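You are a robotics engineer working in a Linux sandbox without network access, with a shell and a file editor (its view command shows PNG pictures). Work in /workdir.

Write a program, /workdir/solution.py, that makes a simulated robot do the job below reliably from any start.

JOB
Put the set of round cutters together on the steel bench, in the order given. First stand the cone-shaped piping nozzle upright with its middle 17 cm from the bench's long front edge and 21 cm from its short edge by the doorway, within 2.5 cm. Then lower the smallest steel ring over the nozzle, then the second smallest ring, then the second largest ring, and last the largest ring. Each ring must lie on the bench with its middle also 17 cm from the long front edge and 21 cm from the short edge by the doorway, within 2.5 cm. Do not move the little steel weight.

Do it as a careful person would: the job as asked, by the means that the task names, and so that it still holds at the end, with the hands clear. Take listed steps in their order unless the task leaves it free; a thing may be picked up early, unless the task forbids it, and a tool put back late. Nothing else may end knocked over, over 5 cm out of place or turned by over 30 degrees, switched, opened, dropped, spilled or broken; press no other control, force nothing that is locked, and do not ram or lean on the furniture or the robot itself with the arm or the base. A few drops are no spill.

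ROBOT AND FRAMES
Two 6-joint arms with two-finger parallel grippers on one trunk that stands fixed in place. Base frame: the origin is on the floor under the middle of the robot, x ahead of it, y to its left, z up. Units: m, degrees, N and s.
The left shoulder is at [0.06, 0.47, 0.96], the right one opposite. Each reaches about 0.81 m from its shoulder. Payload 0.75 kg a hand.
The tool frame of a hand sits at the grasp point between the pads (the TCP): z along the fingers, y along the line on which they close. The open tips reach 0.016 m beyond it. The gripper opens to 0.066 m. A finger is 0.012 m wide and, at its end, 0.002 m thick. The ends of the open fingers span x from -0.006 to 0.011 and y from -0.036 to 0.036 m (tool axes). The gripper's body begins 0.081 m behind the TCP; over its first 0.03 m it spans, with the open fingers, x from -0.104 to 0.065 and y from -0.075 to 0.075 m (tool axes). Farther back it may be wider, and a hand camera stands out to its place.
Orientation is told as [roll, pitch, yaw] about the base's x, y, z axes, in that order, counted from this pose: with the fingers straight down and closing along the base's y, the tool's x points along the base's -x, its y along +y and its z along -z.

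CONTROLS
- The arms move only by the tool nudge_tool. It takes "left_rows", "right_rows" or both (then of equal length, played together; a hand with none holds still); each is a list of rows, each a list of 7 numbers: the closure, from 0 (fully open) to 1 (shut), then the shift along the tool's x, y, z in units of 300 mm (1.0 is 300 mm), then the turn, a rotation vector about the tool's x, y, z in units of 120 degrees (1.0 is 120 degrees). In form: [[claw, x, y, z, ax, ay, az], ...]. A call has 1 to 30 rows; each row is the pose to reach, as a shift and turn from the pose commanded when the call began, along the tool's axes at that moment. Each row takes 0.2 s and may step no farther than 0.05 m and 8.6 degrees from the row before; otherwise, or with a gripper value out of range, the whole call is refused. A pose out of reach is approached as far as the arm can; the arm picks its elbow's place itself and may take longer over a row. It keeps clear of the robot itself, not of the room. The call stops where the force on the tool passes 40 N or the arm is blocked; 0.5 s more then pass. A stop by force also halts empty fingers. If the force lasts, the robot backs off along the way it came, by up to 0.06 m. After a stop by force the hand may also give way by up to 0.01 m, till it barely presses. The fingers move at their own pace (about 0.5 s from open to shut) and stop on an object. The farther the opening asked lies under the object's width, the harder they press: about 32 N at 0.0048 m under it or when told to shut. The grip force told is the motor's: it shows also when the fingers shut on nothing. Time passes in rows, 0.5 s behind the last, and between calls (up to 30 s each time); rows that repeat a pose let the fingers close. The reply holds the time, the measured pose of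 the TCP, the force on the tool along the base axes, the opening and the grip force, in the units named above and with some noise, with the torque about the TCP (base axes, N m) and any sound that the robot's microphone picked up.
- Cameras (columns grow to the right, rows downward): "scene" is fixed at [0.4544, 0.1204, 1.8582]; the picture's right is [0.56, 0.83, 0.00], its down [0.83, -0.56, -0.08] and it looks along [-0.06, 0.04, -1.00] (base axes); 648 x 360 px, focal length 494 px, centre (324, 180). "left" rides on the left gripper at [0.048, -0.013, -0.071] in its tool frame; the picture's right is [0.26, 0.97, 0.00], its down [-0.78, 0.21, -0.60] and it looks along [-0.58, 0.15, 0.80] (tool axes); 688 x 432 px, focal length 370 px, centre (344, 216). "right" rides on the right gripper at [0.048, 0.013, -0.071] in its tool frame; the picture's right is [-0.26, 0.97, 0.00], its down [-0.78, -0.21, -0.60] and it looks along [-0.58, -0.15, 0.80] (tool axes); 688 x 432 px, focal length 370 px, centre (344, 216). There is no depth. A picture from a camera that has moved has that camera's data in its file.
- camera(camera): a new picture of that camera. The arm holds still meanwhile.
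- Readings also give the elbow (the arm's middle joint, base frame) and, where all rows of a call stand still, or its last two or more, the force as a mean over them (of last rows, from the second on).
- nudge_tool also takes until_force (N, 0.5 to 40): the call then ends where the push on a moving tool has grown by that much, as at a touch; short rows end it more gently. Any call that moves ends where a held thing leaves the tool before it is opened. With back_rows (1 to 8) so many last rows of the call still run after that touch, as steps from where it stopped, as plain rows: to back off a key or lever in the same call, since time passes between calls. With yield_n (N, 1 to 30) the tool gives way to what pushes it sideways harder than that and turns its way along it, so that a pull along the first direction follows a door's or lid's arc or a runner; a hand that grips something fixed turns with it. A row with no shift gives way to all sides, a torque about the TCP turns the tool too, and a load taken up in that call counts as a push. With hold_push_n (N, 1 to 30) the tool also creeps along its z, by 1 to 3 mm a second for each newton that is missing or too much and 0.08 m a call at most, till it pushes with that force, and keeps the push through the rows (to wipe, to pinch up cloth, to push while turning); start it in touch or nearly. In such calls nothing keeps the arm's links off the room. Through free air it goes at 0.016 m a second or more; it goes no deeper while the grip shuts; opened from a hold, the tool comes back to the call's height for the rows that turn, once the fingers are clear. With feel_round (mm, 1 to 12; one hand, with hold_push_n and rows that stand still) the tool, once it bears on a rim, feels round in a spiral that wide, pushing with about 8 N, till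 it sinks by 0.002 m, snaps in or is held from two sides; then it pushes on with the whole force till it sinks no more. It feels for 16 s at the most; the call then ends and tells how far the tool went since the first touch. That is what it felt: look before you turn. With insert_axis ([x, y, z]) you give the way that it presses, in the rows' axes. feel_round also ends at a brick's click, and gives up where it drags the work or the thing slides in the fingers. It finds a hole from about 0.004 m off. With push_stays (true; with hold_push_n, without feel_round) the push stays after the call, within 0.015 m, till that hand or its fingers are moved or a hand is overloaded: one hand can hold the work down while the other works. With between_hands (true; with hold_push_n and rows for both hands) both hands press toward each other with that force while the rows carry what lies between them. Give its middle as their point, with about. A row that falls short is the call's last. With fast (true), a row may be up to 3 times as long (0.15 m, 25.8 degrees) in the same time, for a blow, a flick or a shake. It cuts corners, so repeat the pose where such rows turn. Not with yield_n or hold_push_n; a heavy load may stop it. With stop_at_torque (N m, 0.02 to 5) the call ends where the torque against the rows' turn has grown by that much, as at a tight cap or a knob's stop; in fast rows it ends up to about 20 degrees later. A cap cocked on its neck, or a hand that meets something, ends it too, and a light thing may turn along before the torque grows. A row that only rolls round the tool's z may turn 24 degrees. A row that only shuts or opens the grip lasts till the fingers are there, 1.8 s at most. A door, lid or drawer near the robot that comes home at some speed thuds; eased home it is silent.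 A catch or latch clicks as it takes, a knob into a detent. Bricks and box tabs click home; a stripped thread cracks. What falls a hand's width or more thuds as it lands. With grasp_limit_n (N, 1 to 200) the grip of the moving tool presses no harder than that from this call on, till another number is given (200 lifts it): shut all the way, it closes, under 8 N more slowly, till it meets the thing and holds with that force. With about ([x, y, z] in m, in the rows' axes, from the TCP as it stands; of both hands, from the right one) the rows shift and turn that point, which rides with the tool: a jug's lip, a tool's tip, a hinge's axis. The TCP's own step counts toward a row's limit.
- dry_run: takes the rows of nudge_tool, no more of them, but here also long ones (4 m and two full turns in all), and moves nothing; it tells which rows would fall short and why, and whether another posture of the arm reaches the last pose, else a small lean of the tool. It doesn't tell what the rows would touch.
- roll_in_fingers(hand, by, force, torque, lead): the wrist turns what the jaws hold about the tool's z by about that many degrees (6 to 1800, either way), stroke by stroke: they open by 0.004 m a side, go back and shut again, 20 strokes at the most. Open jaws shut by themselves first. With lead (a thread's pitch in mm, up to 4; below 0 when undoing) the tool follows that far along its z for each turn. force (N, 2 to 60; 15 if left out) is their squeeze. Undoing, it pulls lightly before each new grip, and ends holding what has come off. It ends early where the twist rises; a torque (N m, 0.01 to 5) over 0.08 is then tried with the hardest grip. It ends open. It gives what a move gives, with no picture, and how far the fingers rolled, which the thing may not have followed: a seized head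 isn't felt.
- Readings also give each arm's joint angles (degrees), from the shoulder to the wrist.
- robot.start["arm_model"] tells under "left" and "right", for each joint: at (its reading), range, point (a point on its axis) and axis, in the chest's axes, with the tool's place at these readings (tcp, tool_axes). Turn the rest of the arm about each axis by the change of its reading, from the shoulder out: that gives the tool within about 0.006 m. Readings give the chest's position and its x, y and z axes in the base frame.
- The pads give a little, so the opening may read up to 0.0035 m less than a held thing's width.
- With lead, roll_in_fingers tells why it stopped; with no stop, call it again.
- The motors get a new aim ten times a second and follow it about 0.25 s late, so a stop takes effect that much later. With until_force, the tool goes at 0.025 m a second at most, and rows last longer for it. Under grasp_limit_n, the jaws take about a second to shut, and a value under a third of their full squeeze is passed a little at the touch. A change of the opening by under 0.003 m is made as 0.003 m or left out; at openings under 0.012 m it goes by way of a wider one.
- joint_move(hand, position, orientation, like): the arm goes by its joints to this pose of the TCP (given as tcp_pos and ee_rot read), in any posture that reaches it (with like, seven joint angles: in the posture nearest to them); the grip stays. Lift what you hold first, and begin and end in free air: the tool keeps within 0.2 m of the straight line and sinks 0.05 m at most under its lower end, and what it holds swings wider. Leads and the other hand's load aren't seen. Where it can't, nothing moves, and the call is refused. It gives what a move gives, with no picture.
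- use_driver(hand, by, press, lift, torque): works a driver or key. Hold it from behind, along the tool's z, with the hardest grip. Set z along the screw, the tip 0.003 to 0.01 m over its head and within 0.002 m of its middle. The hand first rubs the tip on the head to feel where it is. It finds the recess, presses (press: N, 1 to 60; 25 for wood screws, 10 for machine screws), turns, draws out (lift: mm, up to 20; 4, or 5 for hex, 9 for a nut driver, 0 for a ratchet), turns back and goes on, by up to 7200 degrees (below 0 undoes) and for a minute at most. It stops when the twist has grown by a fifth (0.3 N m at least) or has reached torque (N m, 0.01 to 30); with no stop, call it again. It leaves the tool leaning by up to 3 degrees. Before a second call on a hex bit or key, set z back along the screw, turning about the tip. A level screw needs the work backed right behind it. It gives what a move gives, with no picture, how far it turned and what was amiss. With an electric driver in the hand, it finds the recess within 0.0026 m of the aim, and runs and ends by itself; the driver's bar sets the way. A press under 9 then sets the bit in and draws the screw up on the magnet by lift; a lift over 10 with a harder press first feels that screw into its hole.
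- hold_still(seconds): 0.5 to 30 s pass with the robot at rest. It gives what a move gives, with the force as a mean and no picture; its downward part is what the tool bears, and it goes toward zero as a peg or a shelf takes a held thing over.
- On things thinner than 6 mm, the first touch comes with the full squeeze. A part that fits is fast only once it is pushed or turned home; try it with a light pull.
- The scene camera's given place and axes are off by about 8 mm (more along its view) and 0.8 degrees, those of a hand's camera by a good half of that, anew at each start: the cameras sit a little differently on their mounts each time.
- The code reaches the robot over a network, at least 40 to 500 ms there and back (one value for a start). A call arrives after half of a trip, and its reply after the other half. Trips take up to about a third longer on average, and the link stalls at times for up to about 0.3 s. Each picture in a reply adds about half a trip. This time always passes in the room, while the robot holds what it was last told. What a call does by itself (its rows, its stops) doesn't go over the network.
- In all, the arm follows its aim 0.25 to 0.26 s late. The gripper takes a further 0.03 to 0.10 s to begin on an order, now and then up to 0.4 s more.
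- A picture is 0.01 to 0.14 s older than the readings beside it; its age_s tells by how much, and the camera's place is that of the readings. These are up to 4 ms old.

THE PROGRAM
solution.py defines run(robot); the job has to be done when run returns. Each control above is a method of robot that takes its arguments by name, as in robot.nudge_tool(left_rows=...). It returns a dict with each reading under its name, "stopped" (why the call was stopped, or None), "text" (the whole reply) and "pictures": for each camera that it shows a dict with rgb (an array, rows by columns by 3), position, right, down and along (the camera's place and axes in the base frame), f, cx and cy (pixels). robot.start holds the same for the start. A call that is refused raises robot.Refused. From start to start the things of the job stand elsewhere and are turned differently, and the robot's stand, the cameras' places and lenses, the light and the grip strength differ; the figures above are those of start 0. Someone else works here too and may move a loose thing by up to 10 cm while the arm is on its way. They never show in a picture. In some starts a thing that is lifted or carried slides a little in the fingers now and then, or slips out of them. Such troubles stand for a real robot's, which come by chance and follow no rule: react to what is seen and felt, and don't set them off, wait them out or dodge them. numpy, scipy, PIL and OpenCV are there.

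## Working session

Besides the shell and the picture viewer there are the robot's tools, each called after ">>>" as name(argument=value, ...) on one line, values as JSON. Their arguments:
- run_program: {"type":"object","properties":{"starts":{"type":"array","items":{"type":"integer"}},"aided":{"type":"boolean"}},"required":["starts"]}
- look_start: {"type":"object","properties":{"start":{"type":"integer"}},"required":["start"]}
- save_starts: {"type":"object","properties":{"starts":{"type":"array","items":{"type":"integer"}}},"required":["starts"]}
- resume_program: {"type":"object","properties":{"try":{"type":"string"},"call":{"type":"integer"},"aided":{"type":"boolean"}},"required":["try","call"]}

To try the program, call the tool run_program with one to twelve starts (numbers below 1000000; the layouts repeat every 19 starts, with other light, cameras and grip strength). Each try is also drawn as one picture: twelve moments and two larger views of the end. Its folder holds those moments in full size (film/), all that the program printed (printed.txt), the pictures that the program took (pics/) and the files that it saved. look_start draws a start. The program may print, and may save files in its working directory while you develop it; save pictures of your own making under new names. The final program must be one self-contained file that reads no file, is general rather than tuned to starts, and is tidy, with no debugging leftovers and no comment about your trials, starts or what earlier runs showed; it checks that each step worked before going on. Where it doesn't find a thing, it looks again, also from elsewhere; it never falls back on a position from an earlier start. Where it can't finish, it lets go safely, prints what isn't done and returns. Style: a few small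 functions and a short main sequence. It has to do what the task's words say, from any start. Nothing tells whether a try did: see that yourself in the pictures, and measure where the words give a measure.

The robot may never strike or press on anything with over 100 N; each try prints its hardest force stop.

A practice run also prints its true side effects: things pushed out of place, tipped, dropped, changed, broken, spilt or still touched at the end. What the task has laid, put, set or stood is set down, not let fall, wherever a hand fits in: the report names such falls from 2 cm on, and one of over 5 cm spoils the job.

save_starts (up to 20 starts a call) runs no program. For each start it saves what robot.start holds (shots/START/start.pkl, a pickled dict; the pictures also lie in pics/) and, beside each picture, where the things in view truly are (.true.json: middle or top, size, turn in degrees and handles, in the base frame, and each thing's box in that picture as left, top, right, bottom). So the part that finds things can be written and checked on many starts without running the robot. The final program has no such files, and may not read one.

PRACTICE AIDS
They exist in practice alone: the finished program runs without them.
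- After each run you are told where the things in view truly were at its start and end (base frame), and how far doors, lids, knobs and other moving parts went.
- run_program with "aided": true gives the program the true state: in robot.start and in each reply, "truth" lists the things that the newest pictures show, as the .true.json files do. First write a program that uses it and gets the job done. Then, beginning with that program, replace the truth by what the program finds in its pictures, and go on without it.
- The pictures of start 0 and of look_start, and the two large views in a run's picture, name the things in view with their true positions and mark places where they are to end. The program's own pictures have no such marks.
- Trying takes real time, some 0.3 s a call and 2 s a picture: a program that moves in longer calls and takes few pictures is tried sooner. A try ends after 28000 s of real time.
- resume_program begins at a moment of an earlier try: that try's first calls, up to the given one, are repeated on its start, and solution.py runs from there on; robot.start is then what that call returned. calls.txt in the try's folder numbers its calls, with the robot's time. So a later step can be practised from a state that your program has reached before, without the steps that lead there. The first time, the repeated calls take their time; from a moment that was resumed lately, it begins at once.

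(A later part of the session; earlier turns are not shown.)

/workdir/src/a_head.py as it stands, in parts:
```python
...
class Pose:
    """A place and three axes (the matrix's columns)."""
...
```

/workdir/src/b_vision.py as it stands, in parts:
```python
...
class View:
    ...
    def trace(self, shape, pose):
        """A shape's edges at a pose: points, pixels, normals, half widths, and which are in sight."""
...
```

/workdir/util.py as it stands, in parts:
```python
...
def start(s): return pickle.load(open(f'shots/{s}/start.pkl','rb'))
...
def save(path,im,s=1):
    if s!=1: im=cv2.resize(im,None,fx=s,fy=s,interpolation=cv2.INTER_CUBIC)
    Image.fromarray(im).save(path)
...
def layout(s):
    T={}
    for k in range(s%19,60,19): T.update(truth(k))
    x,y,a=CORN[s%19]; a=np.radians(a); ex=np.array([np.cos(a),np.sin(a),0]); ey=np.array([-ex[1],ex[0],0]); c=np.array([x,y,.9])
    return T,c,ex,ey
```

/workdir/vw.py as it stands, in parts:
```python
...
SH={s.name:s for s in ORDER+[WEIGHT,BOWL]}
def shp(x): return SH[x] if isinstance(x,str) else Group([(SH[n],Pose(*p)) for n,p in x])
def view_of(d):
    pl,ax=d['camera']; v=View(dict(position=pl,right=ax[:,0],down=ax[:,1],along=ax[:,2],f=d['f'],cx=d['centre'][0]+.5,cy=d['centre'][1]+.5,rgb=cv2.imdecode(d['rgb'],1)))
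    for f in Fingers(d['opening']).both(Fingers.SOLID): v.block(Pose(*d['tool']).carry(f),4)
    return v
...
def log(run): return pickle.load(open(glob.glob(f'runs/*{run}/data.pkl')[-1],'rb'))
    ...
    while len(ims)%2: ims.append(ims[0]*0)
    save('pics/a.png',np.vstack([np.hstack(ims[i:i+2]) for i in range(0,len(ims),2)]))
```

```bash
cd /workdir && python -c "
from util import *
np.set_printoptions(precision=4,suppress=True,linewidth=200)
s=start(0)
for h in ('left','right'):
    m=s['arm_model'][h]
    for k,v in m.items(): print(h,k,np.array(v).tolist())
    print(s[h+'_tcp_pos'],s[h+'_ee_rot'],s[h+'_joint angles'],s[h+'_elbow'])
print({(tuple(start(k)['chest position']),str(start(k)['chest axes']),str(start(k)['arm_model']['left']['point'][1])) for k in range(60)})
for k in range(19):
    T,c,ex,ey=layout(k); P={n:np.array(T[n]['centre'][:2]) for n in ['star piping nozzle','r44','r54','r64','r74']}; P['goal']=(c+.17*ex+.21*ey)[:2]
    print(k,' '.join('%s %.2f/%.2f'%(n[:4],np.linalg.norm(p-[.06,.47]),np.linalg.norm(p-[.06,-.47])) for n,p in P.items()))
"; grep -v "^left_\|^right_\|^chest" runs/015_start11/printed.txt | sed -n 20,68p | cut -c1-130
```

```text
left at [37.11, -5.16, 0.0, 77.22, 0.0, 108.36, 36.98]
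left range [[-175.0, 175.0], [-104.0, 70.0], [0.0, 0.0], [2.0, 178.0], [-175.0, 175.0], [-105.0, 126.0], [-175.0, 175.0]]
left point [[0.06, 0.47, -0.048], [0.06, 0.47, 0.0], [0.06, 0.47, 0.0], [0.0858, 0.4505, 0.3041], [0.2375, 0.3357, 0.3657], [0.3134, 0.2783, 0.3965], [0.3128, 0.2788, 0.2918]]
left axis [[0.0, 0.0, -1.0], [0.6033, 0.7975, 0.0], [0.0, 0.0, 0.0], [0.6033, 0.7975, 0.0], [-0.7587, 0.574, -0.308], [0.6033, 0.7975, -0.0001], [0.006, -0.0044, 1.0]]
left slides [False, False, False, False, False, False, False]
left tcp [0.3123, 0.2792, 0.1968]
left tool_axes [[-1.0, 0.0014, 0.0052], [0.0015, 1.0, 0.0044], [-0.0052, 0.0044, -1.0]]
[0.3122, 0.279, 1.1566] [0.3, 0.3, -0.1] [37.1, -5.2, 0.0, 77.2, 0.0, 108.4, 37.0] [0.0861, 0.4499, 1.264]
right at [62.23, 33.45, 0.0, 34.23, 0.01, 113.14, 62.14]
right range [[-175.0, 175.0], [-104.0, 70.0], [0.0, 0.0], [2.0, 178.0], [-175.0, 175.0], [-105.0, 126.0], [-175.0, 175.0]]
right point [[0.06, -0.47, -0.0481], [0.06, -0.47, 0.0], [0.06, -0.47, 0.0], [0.1602, -0.2797, 0.2175], [0.2464, -0.116, 0.2935], [0.2895, -0.0342, 0.3314], [0.2888, -0.0355, 0.2267]]
right axis [[0.0, 0.0, 1.0], [-0.8849, 0.4659, 0.0], [0.0, 0.0, 0.0], [-0.8849, 0.4659, 0.0], [0.431, 0.8185, 0.3798], [-0.8849, 0.4658, 0.0001], [-0.0067, -0.0126, -0.9999]]
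right slides [False, False, False, False, False, False, False]
right tcp [0.2882, -0.0367, 0.1317]
right tool_axes [[-1.0, -0.0009, 0.006], [-0.001, 0.9999, -0.0126], [-0.0059, -0.0126, -0.9999]]
[0.2881, -0.0368, 1.0918] [-0.7, 0.3, 0.1] [62.2, 33.4, 0.0, 34.2, 0.0, 113.1, 62.1] [0.16, -0.2802, 1.177]
{((0.0002, -0.0001, 0.96), '[[1.0, -0.0002, 0.0], [0.0002, 1.0, 0.0], [0.0, 0.0, 1.0]]', '[0.06, 0.47, 0.0]'), ((-0.0, -0.0, 0.96), '[[1.0, -0.0002, 0.0], [0.0002, 1.0, 0.0], [0.0, 0.0, 1.0]]', '[0.06, 0.47, 0.0]'), ((-0.0002, 0.0, 0.9601), '[[1.0, 0.0, 0.0], [0.0, 1.0, 0.0], [0.0, 0.0, 1.0]]', '[0.06, 0.47, 0.0]'), ((0.0001, -0.0001, 0.9599), '[[1.0, 0.0, 0.0], [0.0, 1.0, 0.0], [0.0, 0.0, 1.0]]', '[0.06, 0.47, 0.0]'), ((-0.0, 0.0002, 0.9601), '[[1.0, 0.0, 0.0], [0.0, 1.0, 0.0], [0.0, 0.0, 1.0]]', '[0.06, 0.47, 0.0]'), ((-0.0, -0.0003, 0.9598), '[[1.0, -0.0002, 0.0], [0.0002, 1.0, 0.0], [0.0, 0.0, 1.0]]', '[0.06, 0.47, 0.0]'), ((0.0001, -0.0001, 0.9598), '[[1.0, 0.0004, 0.0], [-0.0004, 1.0, 0.0], [0.0, 0.0, 1.0]]', '[0.06, 0.47, 0.0]'), ((0.0001, -0.0001, 0.96), '[[1.0, 0.0, 0.0], [0.0, 1.0, 0.0], [0.0, 0.0, 1.0]]', '[0.06, 0.47, 0.0]'), ((-0.0, 0.0001, 0.9601), '[[1.0, 0.0, 0.0], [0.0, 1.0, 0.0], [0.0, 0.0, 1.0]]', '[0.06, 0.47, 0.0]'), ((0.0001, -0.0, 0.9601), '[[1.0, 0.0004, 0.0], [-0.0004, 1.0, 0.0], [0.0, 0.0, 1.0]]', '[0.06, 0.47, 0.0]'), ((-0.0002, -0.0, 0.96), '[[1.0, 0.0, 0.0], [0.0, 1.0, 0.0], [0.0, 0.0, 1.0]]', '[0.06, 0.47, 0.0]'), ((-0.0001, 0.0002, 0.96), '[[1.0, 0.0, 0.0], [0.0, 1.0, 0.0], [0.0, 0.0, 1.0]]', '[0.06, 0.47, 0.0]'), ((-0.0, -0.0001, 0.96), '[[1.0, 0.0, 0.0], [0.0, 1.0, 0.0], [0.0, 0.0, 1.0]]', '[0.06, 0.47, 0.0]'), ((0.0001, 0.0, 0.96), '[[1.0, -0.0002, 0.0], [0.0002, 1.0, 0.0], [0.0, 0.0, 1.0]]', '[0.06, 0.47, 0.0]'), ((-0.0002, 0.0001, 0.9601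), '[[1.0, 0.0, 0.0], [0.0, 1.0, 0.0], [0.0, 0.0, 1.0]]', '[0.06, 0.47, 0.0]'), ((-0.0, 0.0, 0.9601), '[[1.0, 0.0, 0.0], [0.0, 1.0, 0.0], [0.0, 0.0, 1.0]]', '[0.06, 0.47, 0.0]'), ((0.0001, 0.0, 0.9599), '[[1.0, -0.0002, 0.0], [0.0002, 1.0, 0.0], [0.0, 0.0, 1.0]]', '[0.06, 0.47, 0.0]'), ((-0.0001, -0.0001, 0.96), '[[1.0, 0.0, 0.0], [0.0, 1.0, 0.0], [0.0, 0.0, 1.0]]', '[0.06, 0.47, 0.0]'), ((0.0, 0.0001, 0.9601), '[[1.0, -0.0002, 0.0], [0.0002, 1.0, 0.0], [0.0, 0.0, 1.0]]', '[0.06, 0.47, 0.0]'), ((-0.0002, -0.0001, 0.96), '[[1.0, 0.0, 0.0], [0.0, 1.0, 0.0], [0.0, 0.0, 1.0]]', '[0.06, 0.47, 0.0]'), ((-0.0001, 0.0001, 0.96), '[[1.0, 0.0, 0.0], [0.0, 1.0, 0.0], [0.0, 0.0, 1.0]]', '[0.06, 0.47, 0.0]'), ((0.0, -0.0002, 0.9601), '[[1.0, 0.0, 0.0], [0.0, 1.0, 0.0], [0.0, 0.0, 1.0]]', '[0.06, 0.47, 0.0]'), ((0.0002, -0.0, 0.9601), '[[1.0, 0.0004, 0.0], [-0.0004, 1.0, 0.0], [0.0, 0.0, 1.0]]', '[0.06, 0.47, 0.0]'), ((-0.0001, 0.0, 0.96), '[[1.0, 0.0, 0.0], [0.0, 1.0, 0.0], [0.0, 0.0, 1.0]]', '[0.06, 0.47, 0.0]'), ((-0.0001, -0.0002, 0.9601), '[[1.0, 0.0, 0.0], [0.0, 1.0, 0.0], [0.0, 0.0, 1.0]]', '[0.06, 0.47, 0.0]'), ((0.0002, 0.0002, 0.96), '[[1.0, 0.0, 0.0], [0.0, 1.0, 0.0], [0.0, 0.0, 1.0]]', '[0.06, 0.47, 0.0]'), ((0.0002, -0.0, 0.9599), '[[1.0, 0.0, 0.0], [0.0, 1.0, 0.0], [0.0, 0.0, 1.0]]', '[0.06, 0.47, 0.0]'), ((-0.0, 0.0, 0.9599), '[[1.0, 0.0, 0.0], [0.0, 1.0, 0.0], [0.0, 0.0, 1.0]]', '[0.06, 0.47, 0.0]'), ((-0.0001, -0.0, 0.9601), '[[1.0, 0.0, 0.0], [0.0, 1.0, 0.0], [0.0, 0.0, 1.0]]', '[0.06, 0.47, 0.0]'), ((-0.0001, -0.0001, 0.96), '[[1.0, -0.0002, 0.0], [0.0002, 1.0, 0.0], [0.0, 0.0, 1.0]]', '[0.06, 0.47, 0.0]'), ((0.0002, -0.0002, 0.9598), '[[1.0, 0.0, 0.0], [0.0, 1.0, 0.0], [0.0, 0.0, 1.0]]', '[0.06, 0.47, 0.0]'), ((-0.0, 0.0, 0.96), '[[1.0, 0.0, 0.0], [0.0, 1.0, 0.0],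 [0.0, 0.0, 1.0]]', '[0.06, 0.47, 0.0]'), ((-0.0001, 0.0001, 0.96), '[[1.0, -0.0002, 0.0], [0.0002, 1.0, 0.0], [0.0, 0.0, 1.0]]', '[0.06, 0.47, 0.0]'), ((-0.0001, -0.0003, 0.9602), '[[1.0, 0.0004, 0.0], [-0.0004, 1.0, 0.0], [0.0, 0.0, 1.0]]', '[0.06, 0.47, 0.0]'), ((0.0001, 0.0001, 0.96), '[[1.0, 0.0, 0.0], [0.0, 1.0, 0.0], [0.0, 0.0, 1.0]]', '[0.06, 0.47, 0.0]'), ((-0.0, 0.0001, 0.9599), '[[1.0, 0.0, 0.0], [0.0, 1.0, 0.0], [0.0, 0.0, 1.0]]', '[0.06, 0.47, 0.0]'), ((0.0, -0.0002, 0.9601), '[[1.0, 0.0004, 0.0], [-0.0004, 1.0, 0.0], [0.0, 0.0, 1.0]]', '[0.06, 0.47, 0.0]'), ((0.0, 0.0002, 0.96), '[[1.0, 0.0004, 0.0], [-0.0004, 1.0, 0.0], [0.0, 0.0, 1.0]]', '[0.06, 0.47, 0.0]'), ((0.0, 0.0002, 0.96), '[[1.0, 0.0, 0.0], [0.0, 1.0, 0.0], [0.0, 0.0, 1.0]]', '[0.06, 0.47, 0.0]'), ((-0.0, -0.0001, 0.9598), '[[1.0, -0.0002, 0.0], [0.0002, 1.0, 0.0], [0.0, 0.0, 1.0]]', '[0.06, 0.47, 0.0]'), ((-0.0, -0.0002, 0.9599), '[[1.0, 0.0, 0.0], [0.0, 1.0, 0.0], [0.0, 0.0, 1.0]]', '[0.06, 0.47, 0.0]'), ((0.0001, 0.0001, 0.9599), '[[1.0, 0.0, 0.0], [0.0, 1.0, 0.0], [0.0, 0.0, 1.0]]', '[0.06, 0.47, 0.0]'), ((0.0001, -0.0002, 0.9601), '[[1.0, 0.0, 0.0], [0.0, 1.0, 0.0], [0.0, 0.0, 1.0]]', '[0.06, 0.47, 0.0]'), ((0.0, 0.0001, 0.96), '[[1.0, 0.0, 0.0], [0.0, 1.0, 0.0], [0.0, 0.0, 1.0]]', '[0.06, 0.47, 0.0]'), ((0.0, -0.0001, 0.9599), '[[1.0, -0.0002, 0.0], [0.0002, 1.0, 0.0], [0.0, 0.0, 1.0]]', '[0.06, 0.47, 0.0]')}
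0 star 0.52/0.91 r44 0.64/0.92 r54 0.52/0.69 r64 0.60/0.68 r74 0.55/0.61 goal 0.52/0.77
1 star 0.48/0.91 r44 0.57/0.82 r54 0.44/0.72 r64 0.54/0.67 r74 0.53/0.59 goal 0.52/0.77
2 star 0.67/0.77 r44 0.83/0.67 r54 0.59/0.54 r64 0.69/0.44 r74 0.61/0.45 goal 0.67/0.57
3 star 0.46/0.97 r44 0.54/0.76 r54 0.45/0.70 r64 0.55/0.67 r74 0.51/0.59 goal 0.47/0.78
4 star 0.69/0.72 r44 0.85/0.65 r54 0.61/0.52 r64 0.72/0.43 r74 0.64/0.43 goal 0.67/0.57
5 star 0.72/0.85 r44 0.76/0.73 r54 0.68/0.59 r64 0.77/0.57 r74 0.73/0.50 goal 0.76/0.66
6 star 0.70/0.73 r44 0.74/0.59 r54 0.63/0.58 r64 0.69/0.50 r74 0.61/0.50 goal 0.67/0.64
7 star 0.55/0.95 r44 0.58/0.73 r54 0.47/0.64 r64 0.59/0.61 r74 0.54/0.56 goal 0.51/0.72
8 star 0.44/0.86 r44 0.57/0.88 r54 0.41/0.71 r64 0.53/0.67 r74 0.47/0.63 goal 0.52/0.77
9 star 0.78/0.57 r44 0.87/0.59 r54 0.67/0.44 r64 0.75/0.35 r74 0.66/0.35 goal 0.77/0.43
10 star 0.55/0.96 r44 0.67/0.79 r54 0.58/0.69 r64 0.67/0.66 r74 0.61/0.60 goal 0.57/0.76
11 star 0.51/0.86 r44 0.66/0.88 r54 0.53/0.69 r64 0.63/0.66 r74 0.58/0.58 goal 0.62/0.75
12 star 0.52/0.84 r44 0.62/0.85 r54 0.48/0.71 r64 0.61/0.66 r74 0.56/0.61 goal 0.52/0.77
13 star 0.74/0.52 r44 0.85/0.47 r54 0.72/0.40 r64 0.80/0.32 r74 0.73/0.31 goal 0.82/0.40
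14 star 0.73/0.85 r44 0.85/0.69 r54 0.61/0.59 r64 0.68/0.51 r74 0.60/0.49 goal 0.67/0.64
15 star 0.35/1.00 r44 0.53/1.04 r54 0.50/0.76 r64 0.60/0.83 r74 0.59/0.74 goal 0.46/0.84
16 star 0.50/0.93 r44 0.62/0.92 r54 0.44/0.76 r64 0.57/0.72 r74 0.51/0.66 goal 0.58/0.81
17 star 0.49/0.85 r44 0.61/0.93 r54 0.48/0.69 r64 0.58/0.67 r74 0.54/0.59 goal 0.57/0.76
18 star 0.55/0.95 r44 0.64/0.92 r54 0.49/0.73 r64 0.61/0.69 r74 0.55/0.63 goal 0.58/0.81
 #26 l let_go z65 err [1.  0.6 2.7] F [21. -1. -1.] o42.2
 #29 l travel<park z190 err [-3.2 -0.5 -0.4] F [11. -2.  6.] o66.0
SURVEY goal [553.3 101.3] nest off [0.7 0.7] {'54': [446, 110], '74': [400, 4], '64': [502, 24], '44': [652, 190]} [[792, -134], [
PLAN 44 mm ring left tilt 40 strain 2.1 [652. 190.] [554. 102.] offset [-2.9 -3.  -1.4] twist [ 1.1  1.5 -0.6]
 #30 l travel<inspect z80 err [-1.3 -0.4 -6.6] F [-15.   1.  -0.] o66.0
   pic4 nozzle sup 0.57 share 1.00 d [11.5 -9.6 -8.3] [ -0.3  -1.4 -31.7] by inspect
   pic4 nozzle sup 0.56 share 1.00 d [-3.6  2.2  1.5] [-0.1  0.1 -2.3] by is_weight
   pic4 weight sup 0.40 share 1.00 d [-4.5  3.4 -3.4] [-0.6  0.7 -0.2] by is_weight
 #32 l travel<inspect z69 err [-2.6 -0.9 -1.1] F [-17.   0.  -0.] o66.0
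   pic5 44 mm ring sup 0.78 share 1.00 d [-11.2   7.4   4.1] [ 1.3  3.2 -0. ] by inspect
 #35 l settle<take z51 err [ 0.3 -1.4 -2.3] F [-24.  -1.  -3.] o61.9
   pic6 44 mm ring sup 0.80 share 1.00 d [-0.1  0.9  0.6] [0.  0.3 0. ] by take
 #37 l settle<take z28 err [-2.   0.9 -0.5] F [-22.   1.   0.] o61.9
 #38 l settle<take z28 err [-0.6  0.9 -2.1] F [-20.   1.  -2.] o61.9
 #39 l settle<take z28 err [-0.6  0.1 -1.7] F [23. -0. -3.] o61.9
 #41 l take z67 err [-2.3 -0.1 -0.3] F [-1. -0. -9.] o41.5
   pic7 44 mm ring sup 0.81 share 0.81 d [-0.2  0.3  1.5] [ 0.2 -0.2 -0. ] by check
 #43 l lower_over z61 err [ 0.5 -1.4  1.5] F [20.  1. -2.] o41.5
   pic8 44 mm ring sup 0.79 share 0.80 d [-0.7  0.1 -1.5] [-0.1  0.  -0. ] by check
 #45 l settle<lower_over z76 err [-1.  -0.8 -1.7] F [-0. -1. -9.] o41.5
 #46 l lower_over z57 err [0.9 0.1 1.2] F [4. 1. 6.] o41.5
   pic9 44 mm ring sup 0.76 share 0.80 d [ 0.2 -0.   0.1] [ 0.1 -0.2 -0. ] by check
   pic9 Group sup 0.47 share 0.30 d [-0.1  3.8 -3.1] [-0.  0.  0.] by lower_over
 #48 l settle<lower_over z51 err [-1.3 -0.2 -2.9] F [25. -1. -0.] o41.5
 #49 l settle<lower_over z51 err [-0.6  0.2  0.9] F [ -2.  -2. -10.] o41.5
   pic10 44 mm ring sup 0.77 share 0.80 d [ 0.1 -0.4  0.1] [-0.3  0.1 -0. ] by check
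   pic10 Group sup 0.48 share 0.29 d [-0.2 -0.8 -2.1] [ 0.8 -0.5 -0. ] by lower_over
 #51 l settle<lower_over z49 err [0.3 0.5 2.7] F [4. 0. 6.] o41.5
 #52 l settle<lower_over z49 err [-0.1 -0.9 -0.2] F [-11.  -1.   0.] o41.5
   pic11 44 mm ring sup 0.76 share 0.81 d [ 0.   0.5 -0.1] [ 0.2 -0.1 -0. ] by check
   pic11 Group sup 0.49 share 0.33 d [ 1.3 -0.3 -0.6] [-0.1  0.1  0. ] by lower_over
 #54 l settle<lower_over z49 err [-1.2  0.1 -2.6] F [-21.  -0.  -3.] o41.5
 #55 l settle<lower_over z49 err [-0.4  0.5 -2.1] F [-17.  -0.   0.] o41.5
 #56 l settle<lower_over z49 err [ 0.3  0.9 -1.1] F [17. -0. -3.] o41.5
 #57 l settle<lower_over z49 err [ 0.3 -0.6  1.3] F [17. -0. -3.] o41.5
   pic12 44 mm ring sup 0.74 share 0.81 d [-0.1  0.1  0.2] [ 0.   0.1 -0. ] by check
   pic12 Group sup 0.51 share 0.35 d [ 1.8 -0.6 -0.2] [ 0.4 -0.4  0. ] by lower_over
 #59 l settle<lower_over z48 err [-1.4 -0.2 -0. ] F [-22.   0.  -3.] o41.5
 #60 l settle<lower_over z48 err [ 0.2 -0.2 -0.1] F [-21.  -1.  -2.] o41.1
   pic13 44 mm ring sup 0.74 share 0.81 d [ 0.1 -0.   0. ] [-0. -0. -0.] by check
   pic13 Group sup 0.55 share 0.35 d [ 1.  -0.  -0.1] [ 0.1 -0.3 -0. ] by lower_over
 #62 l settle<lower_over z24 err [0.6 0.9 2.9] F [6. 1. 9.] o41.1
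 #63 l settle<lower_over z24 err [0.4 0.8 3. ] F [-18.   0.   1.] o41.1
 #64 l settle<lower_over z24 err [0.6 0.5 3.1] F [-12.   0.   5.] o41.1
 #65 l settle<lower_over z24 err [0.9 0.7 2.8] F [1. 1. 9.] o41.1
 #66 l touch_down z22 err [0.7 0.7 5. ] F [-9.  1.  6.] o41.1
 #68 l let_go z47 err [-0.1 -0.8  1.9] F [20. -0. -3.] o61.2
 #71 l travel<park z190 err [-0.5  2.3  0. ] F [10. -1.  6.] o66.0
SURVEY goal [553.3 101.3] nest off [12.7 -7.3] {'54': [446, 110], '74': [400, 4], '64': [502, 24]} [[792, -134], [686, 312], [790,
```

```bash
cd /workdir && cat > vz.py <<'E'
# zoomed crops of fits: RUN:idx[:fit] ...
from vw import *
ims=[]; C={}
for a in sys.argv[1:]:
    p=a.split(':'); L=C.setdefault(p[0],None) or log(p[0]); C[p[0]]=L; d=L[int(p[1])]; f=d['fits'][int(p[2]) if len(p)>2 else 0]; v=view_of(d)
    v.screens=[(SH[n],Pose(*q)) for n,q in f['screens']]
    pts,px,n,w,vis=v.trace(shp(f['shape']),Pose(*f['pose'])); c=(px.min(0)+px.max(0))/2; h=max(60,(px.max(0)-px.min(0)).max()*.65); s=170/h
    M=np.array([[s,0,170-s*c[0]],[0,s,170-s*c[1]]]); im=cv2.warpAffine(v.rgb,M,(340,340),flags=cv2.INTER_CUBIC); im=(255*(im/255.)**.7).astype(np.uint8); raw=im.copy()
    for q,k in zip(px,vis): cv2.circle(im,tuple(int(x+.5) for x in M@np.r_[q,1]),1,(0,255,0) if k else (255,0,0),-1)
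    cv2.putText(raw,a[-12:],(5,20),0,.6,(255,255,0),2); ims.append(np.hstack([raw,im]))
while len(ims)%2: ims.append(ims[0]*0)
save('pics/a.png',np.vstack([np.hstack(ims[i:i+2]) for i in range(0,len(ims),2)]))
E
python vz.py 015_start11:4 015_start11:0 015_start4:0 015_start4:1 015_start9:0 015_start1:0; grep -v "^left_\|^right_\|^chest" runs/015_start4/printed.txt | sed -n 3,32p | cut -c1-130
```

```text
SURVEY goal [460.6 -71.8] nest off [0. 0.] {'64': [364, -176], '74': [300, -116], '54': [366, -58], '44': [624, -156]} [[576, 22],
PLAN nozzle left tilt 50 strain 3.8 [576.  22.] [460.6 -71.8] offset [0. 0. 0.] twist [0. 0. 0.]
 #10 l travel<inspect z69 err [-1.3 -0.3 -6.2] F [-16.  -1.   2.] o65.5
   pic0 nozzle sup 0.70 share 1.00 d [-2.4  8.   0.9] [ 0.2  1.7 20.9] by inspect
   pic0 nozzle sup 0.69 share 1.00 d [-0.1  0.2  0.1] [0.1 0.2 0. ] by is_weight
   pic0 weight sup 0.39 share 1.00 d [-0.1 -2.5 19.8] [-0.8  0.8  0.5] by is_weight
 #13 l settle<take z52 err [-0.2  1.2 -1.7] F [-20.  -2.  -1.] o41.4
   pic1 nozzle sup 0.67 share 1.00 d [-0.  -1.1 -0.4] [0.1 0.3 0.5] by take
 #15 l settle<take z32 err [-0.6  0.4  2.3] F [-21.  -2.   1.] o41.4
 #16 l settle<take z32 err [ 0.5 -0.8 -0.2] F [-16.  -2.   1.] o41.4
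 #18 l take z73 err [-1.4 -1.   2.4] F [ 5.  1. -8.] o0.0
   pic2 nozzle sup 0.30 share 0.57 d [-0.3  3.1 -6.2] [ 0.7 -0.8 76.6] by check
 #21 l let_go z103 err [-1.   0.4  3.5] F [23.  1.  0.] o41.9
Trouble: the nozzle is not seen in the hand.
 #24 l travel<park z190 err [-2.5 -0.4  2.3] F [11. -2.  6.] o65.9
SURVEY goal [460.6 -71.8] nest off [0. 0.] {'64': [364, -176], '74': [300, -116], '54': [366, -58], '44': [624, -156]} [[592, -6],
PLAN nozzle right tilt 50 strain 4.6 [592.  -6.] [460.6 -71.8] offset [0. 0. 0.] twist [0. 0. 0.]
 #25 r travel<inspect z69 err [-4.3  1.1 -4.9] F [-14.  -0.   2.] o65.8
   pic3 nozzle sup 0.62 share 1.00 d [ 2.   4.4 10.2] [ 1.  -1.5  2.2] by inspect
   pic3 nozzle sup 0.62 share 1.00 d [-0. -0.  0.] [ 0.1 -0.1 -0.1] by is_weight
   pic3 weight sup 0.33 share 1.00 d [ 0.1 -0.1 -0.6] [-0.3 -0.1 -0.3] by is_weight
 #28 r settle<take z57 err [ 1.3  0.6 -1.9] F [-21.   1.  -2.] o41.9
   pic4 nozzle sup 0.63 share 1.00 d [ 1.  -0.8 -0.4] [-0.4 -0.5 -1.7] by take
 #30 r settle<take z38 err [-0.7 -0.7 -0.2] F [-24.  -1.  -0.] o41.9
 #32 r take z78 err [-0.8 -1.1  2.5] F [ 2. -1. -8.] o0.0
   pic5 nozzle sup 0.31 share 0.42 d [-3.8  5.6  3.1] [-2.4 -1.5  9. ] by check
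 #35 r let_go z110 err [ 0.  -0.6  4. ] F [26. -1.  2.] o41.7
Trouble: the nozzle is not seen in the hand.
 #38 r travel<park z190 err [-1.9 -0.6  1.5] F [8. 2. 5.] o65.7
SURVEY goal [460.6 -71.8] nest off [0. 0.] {'64': [364, -176], '74': [300, -116], '54': [366, -58], '44': [624, -156]} [[614, 6], 
```

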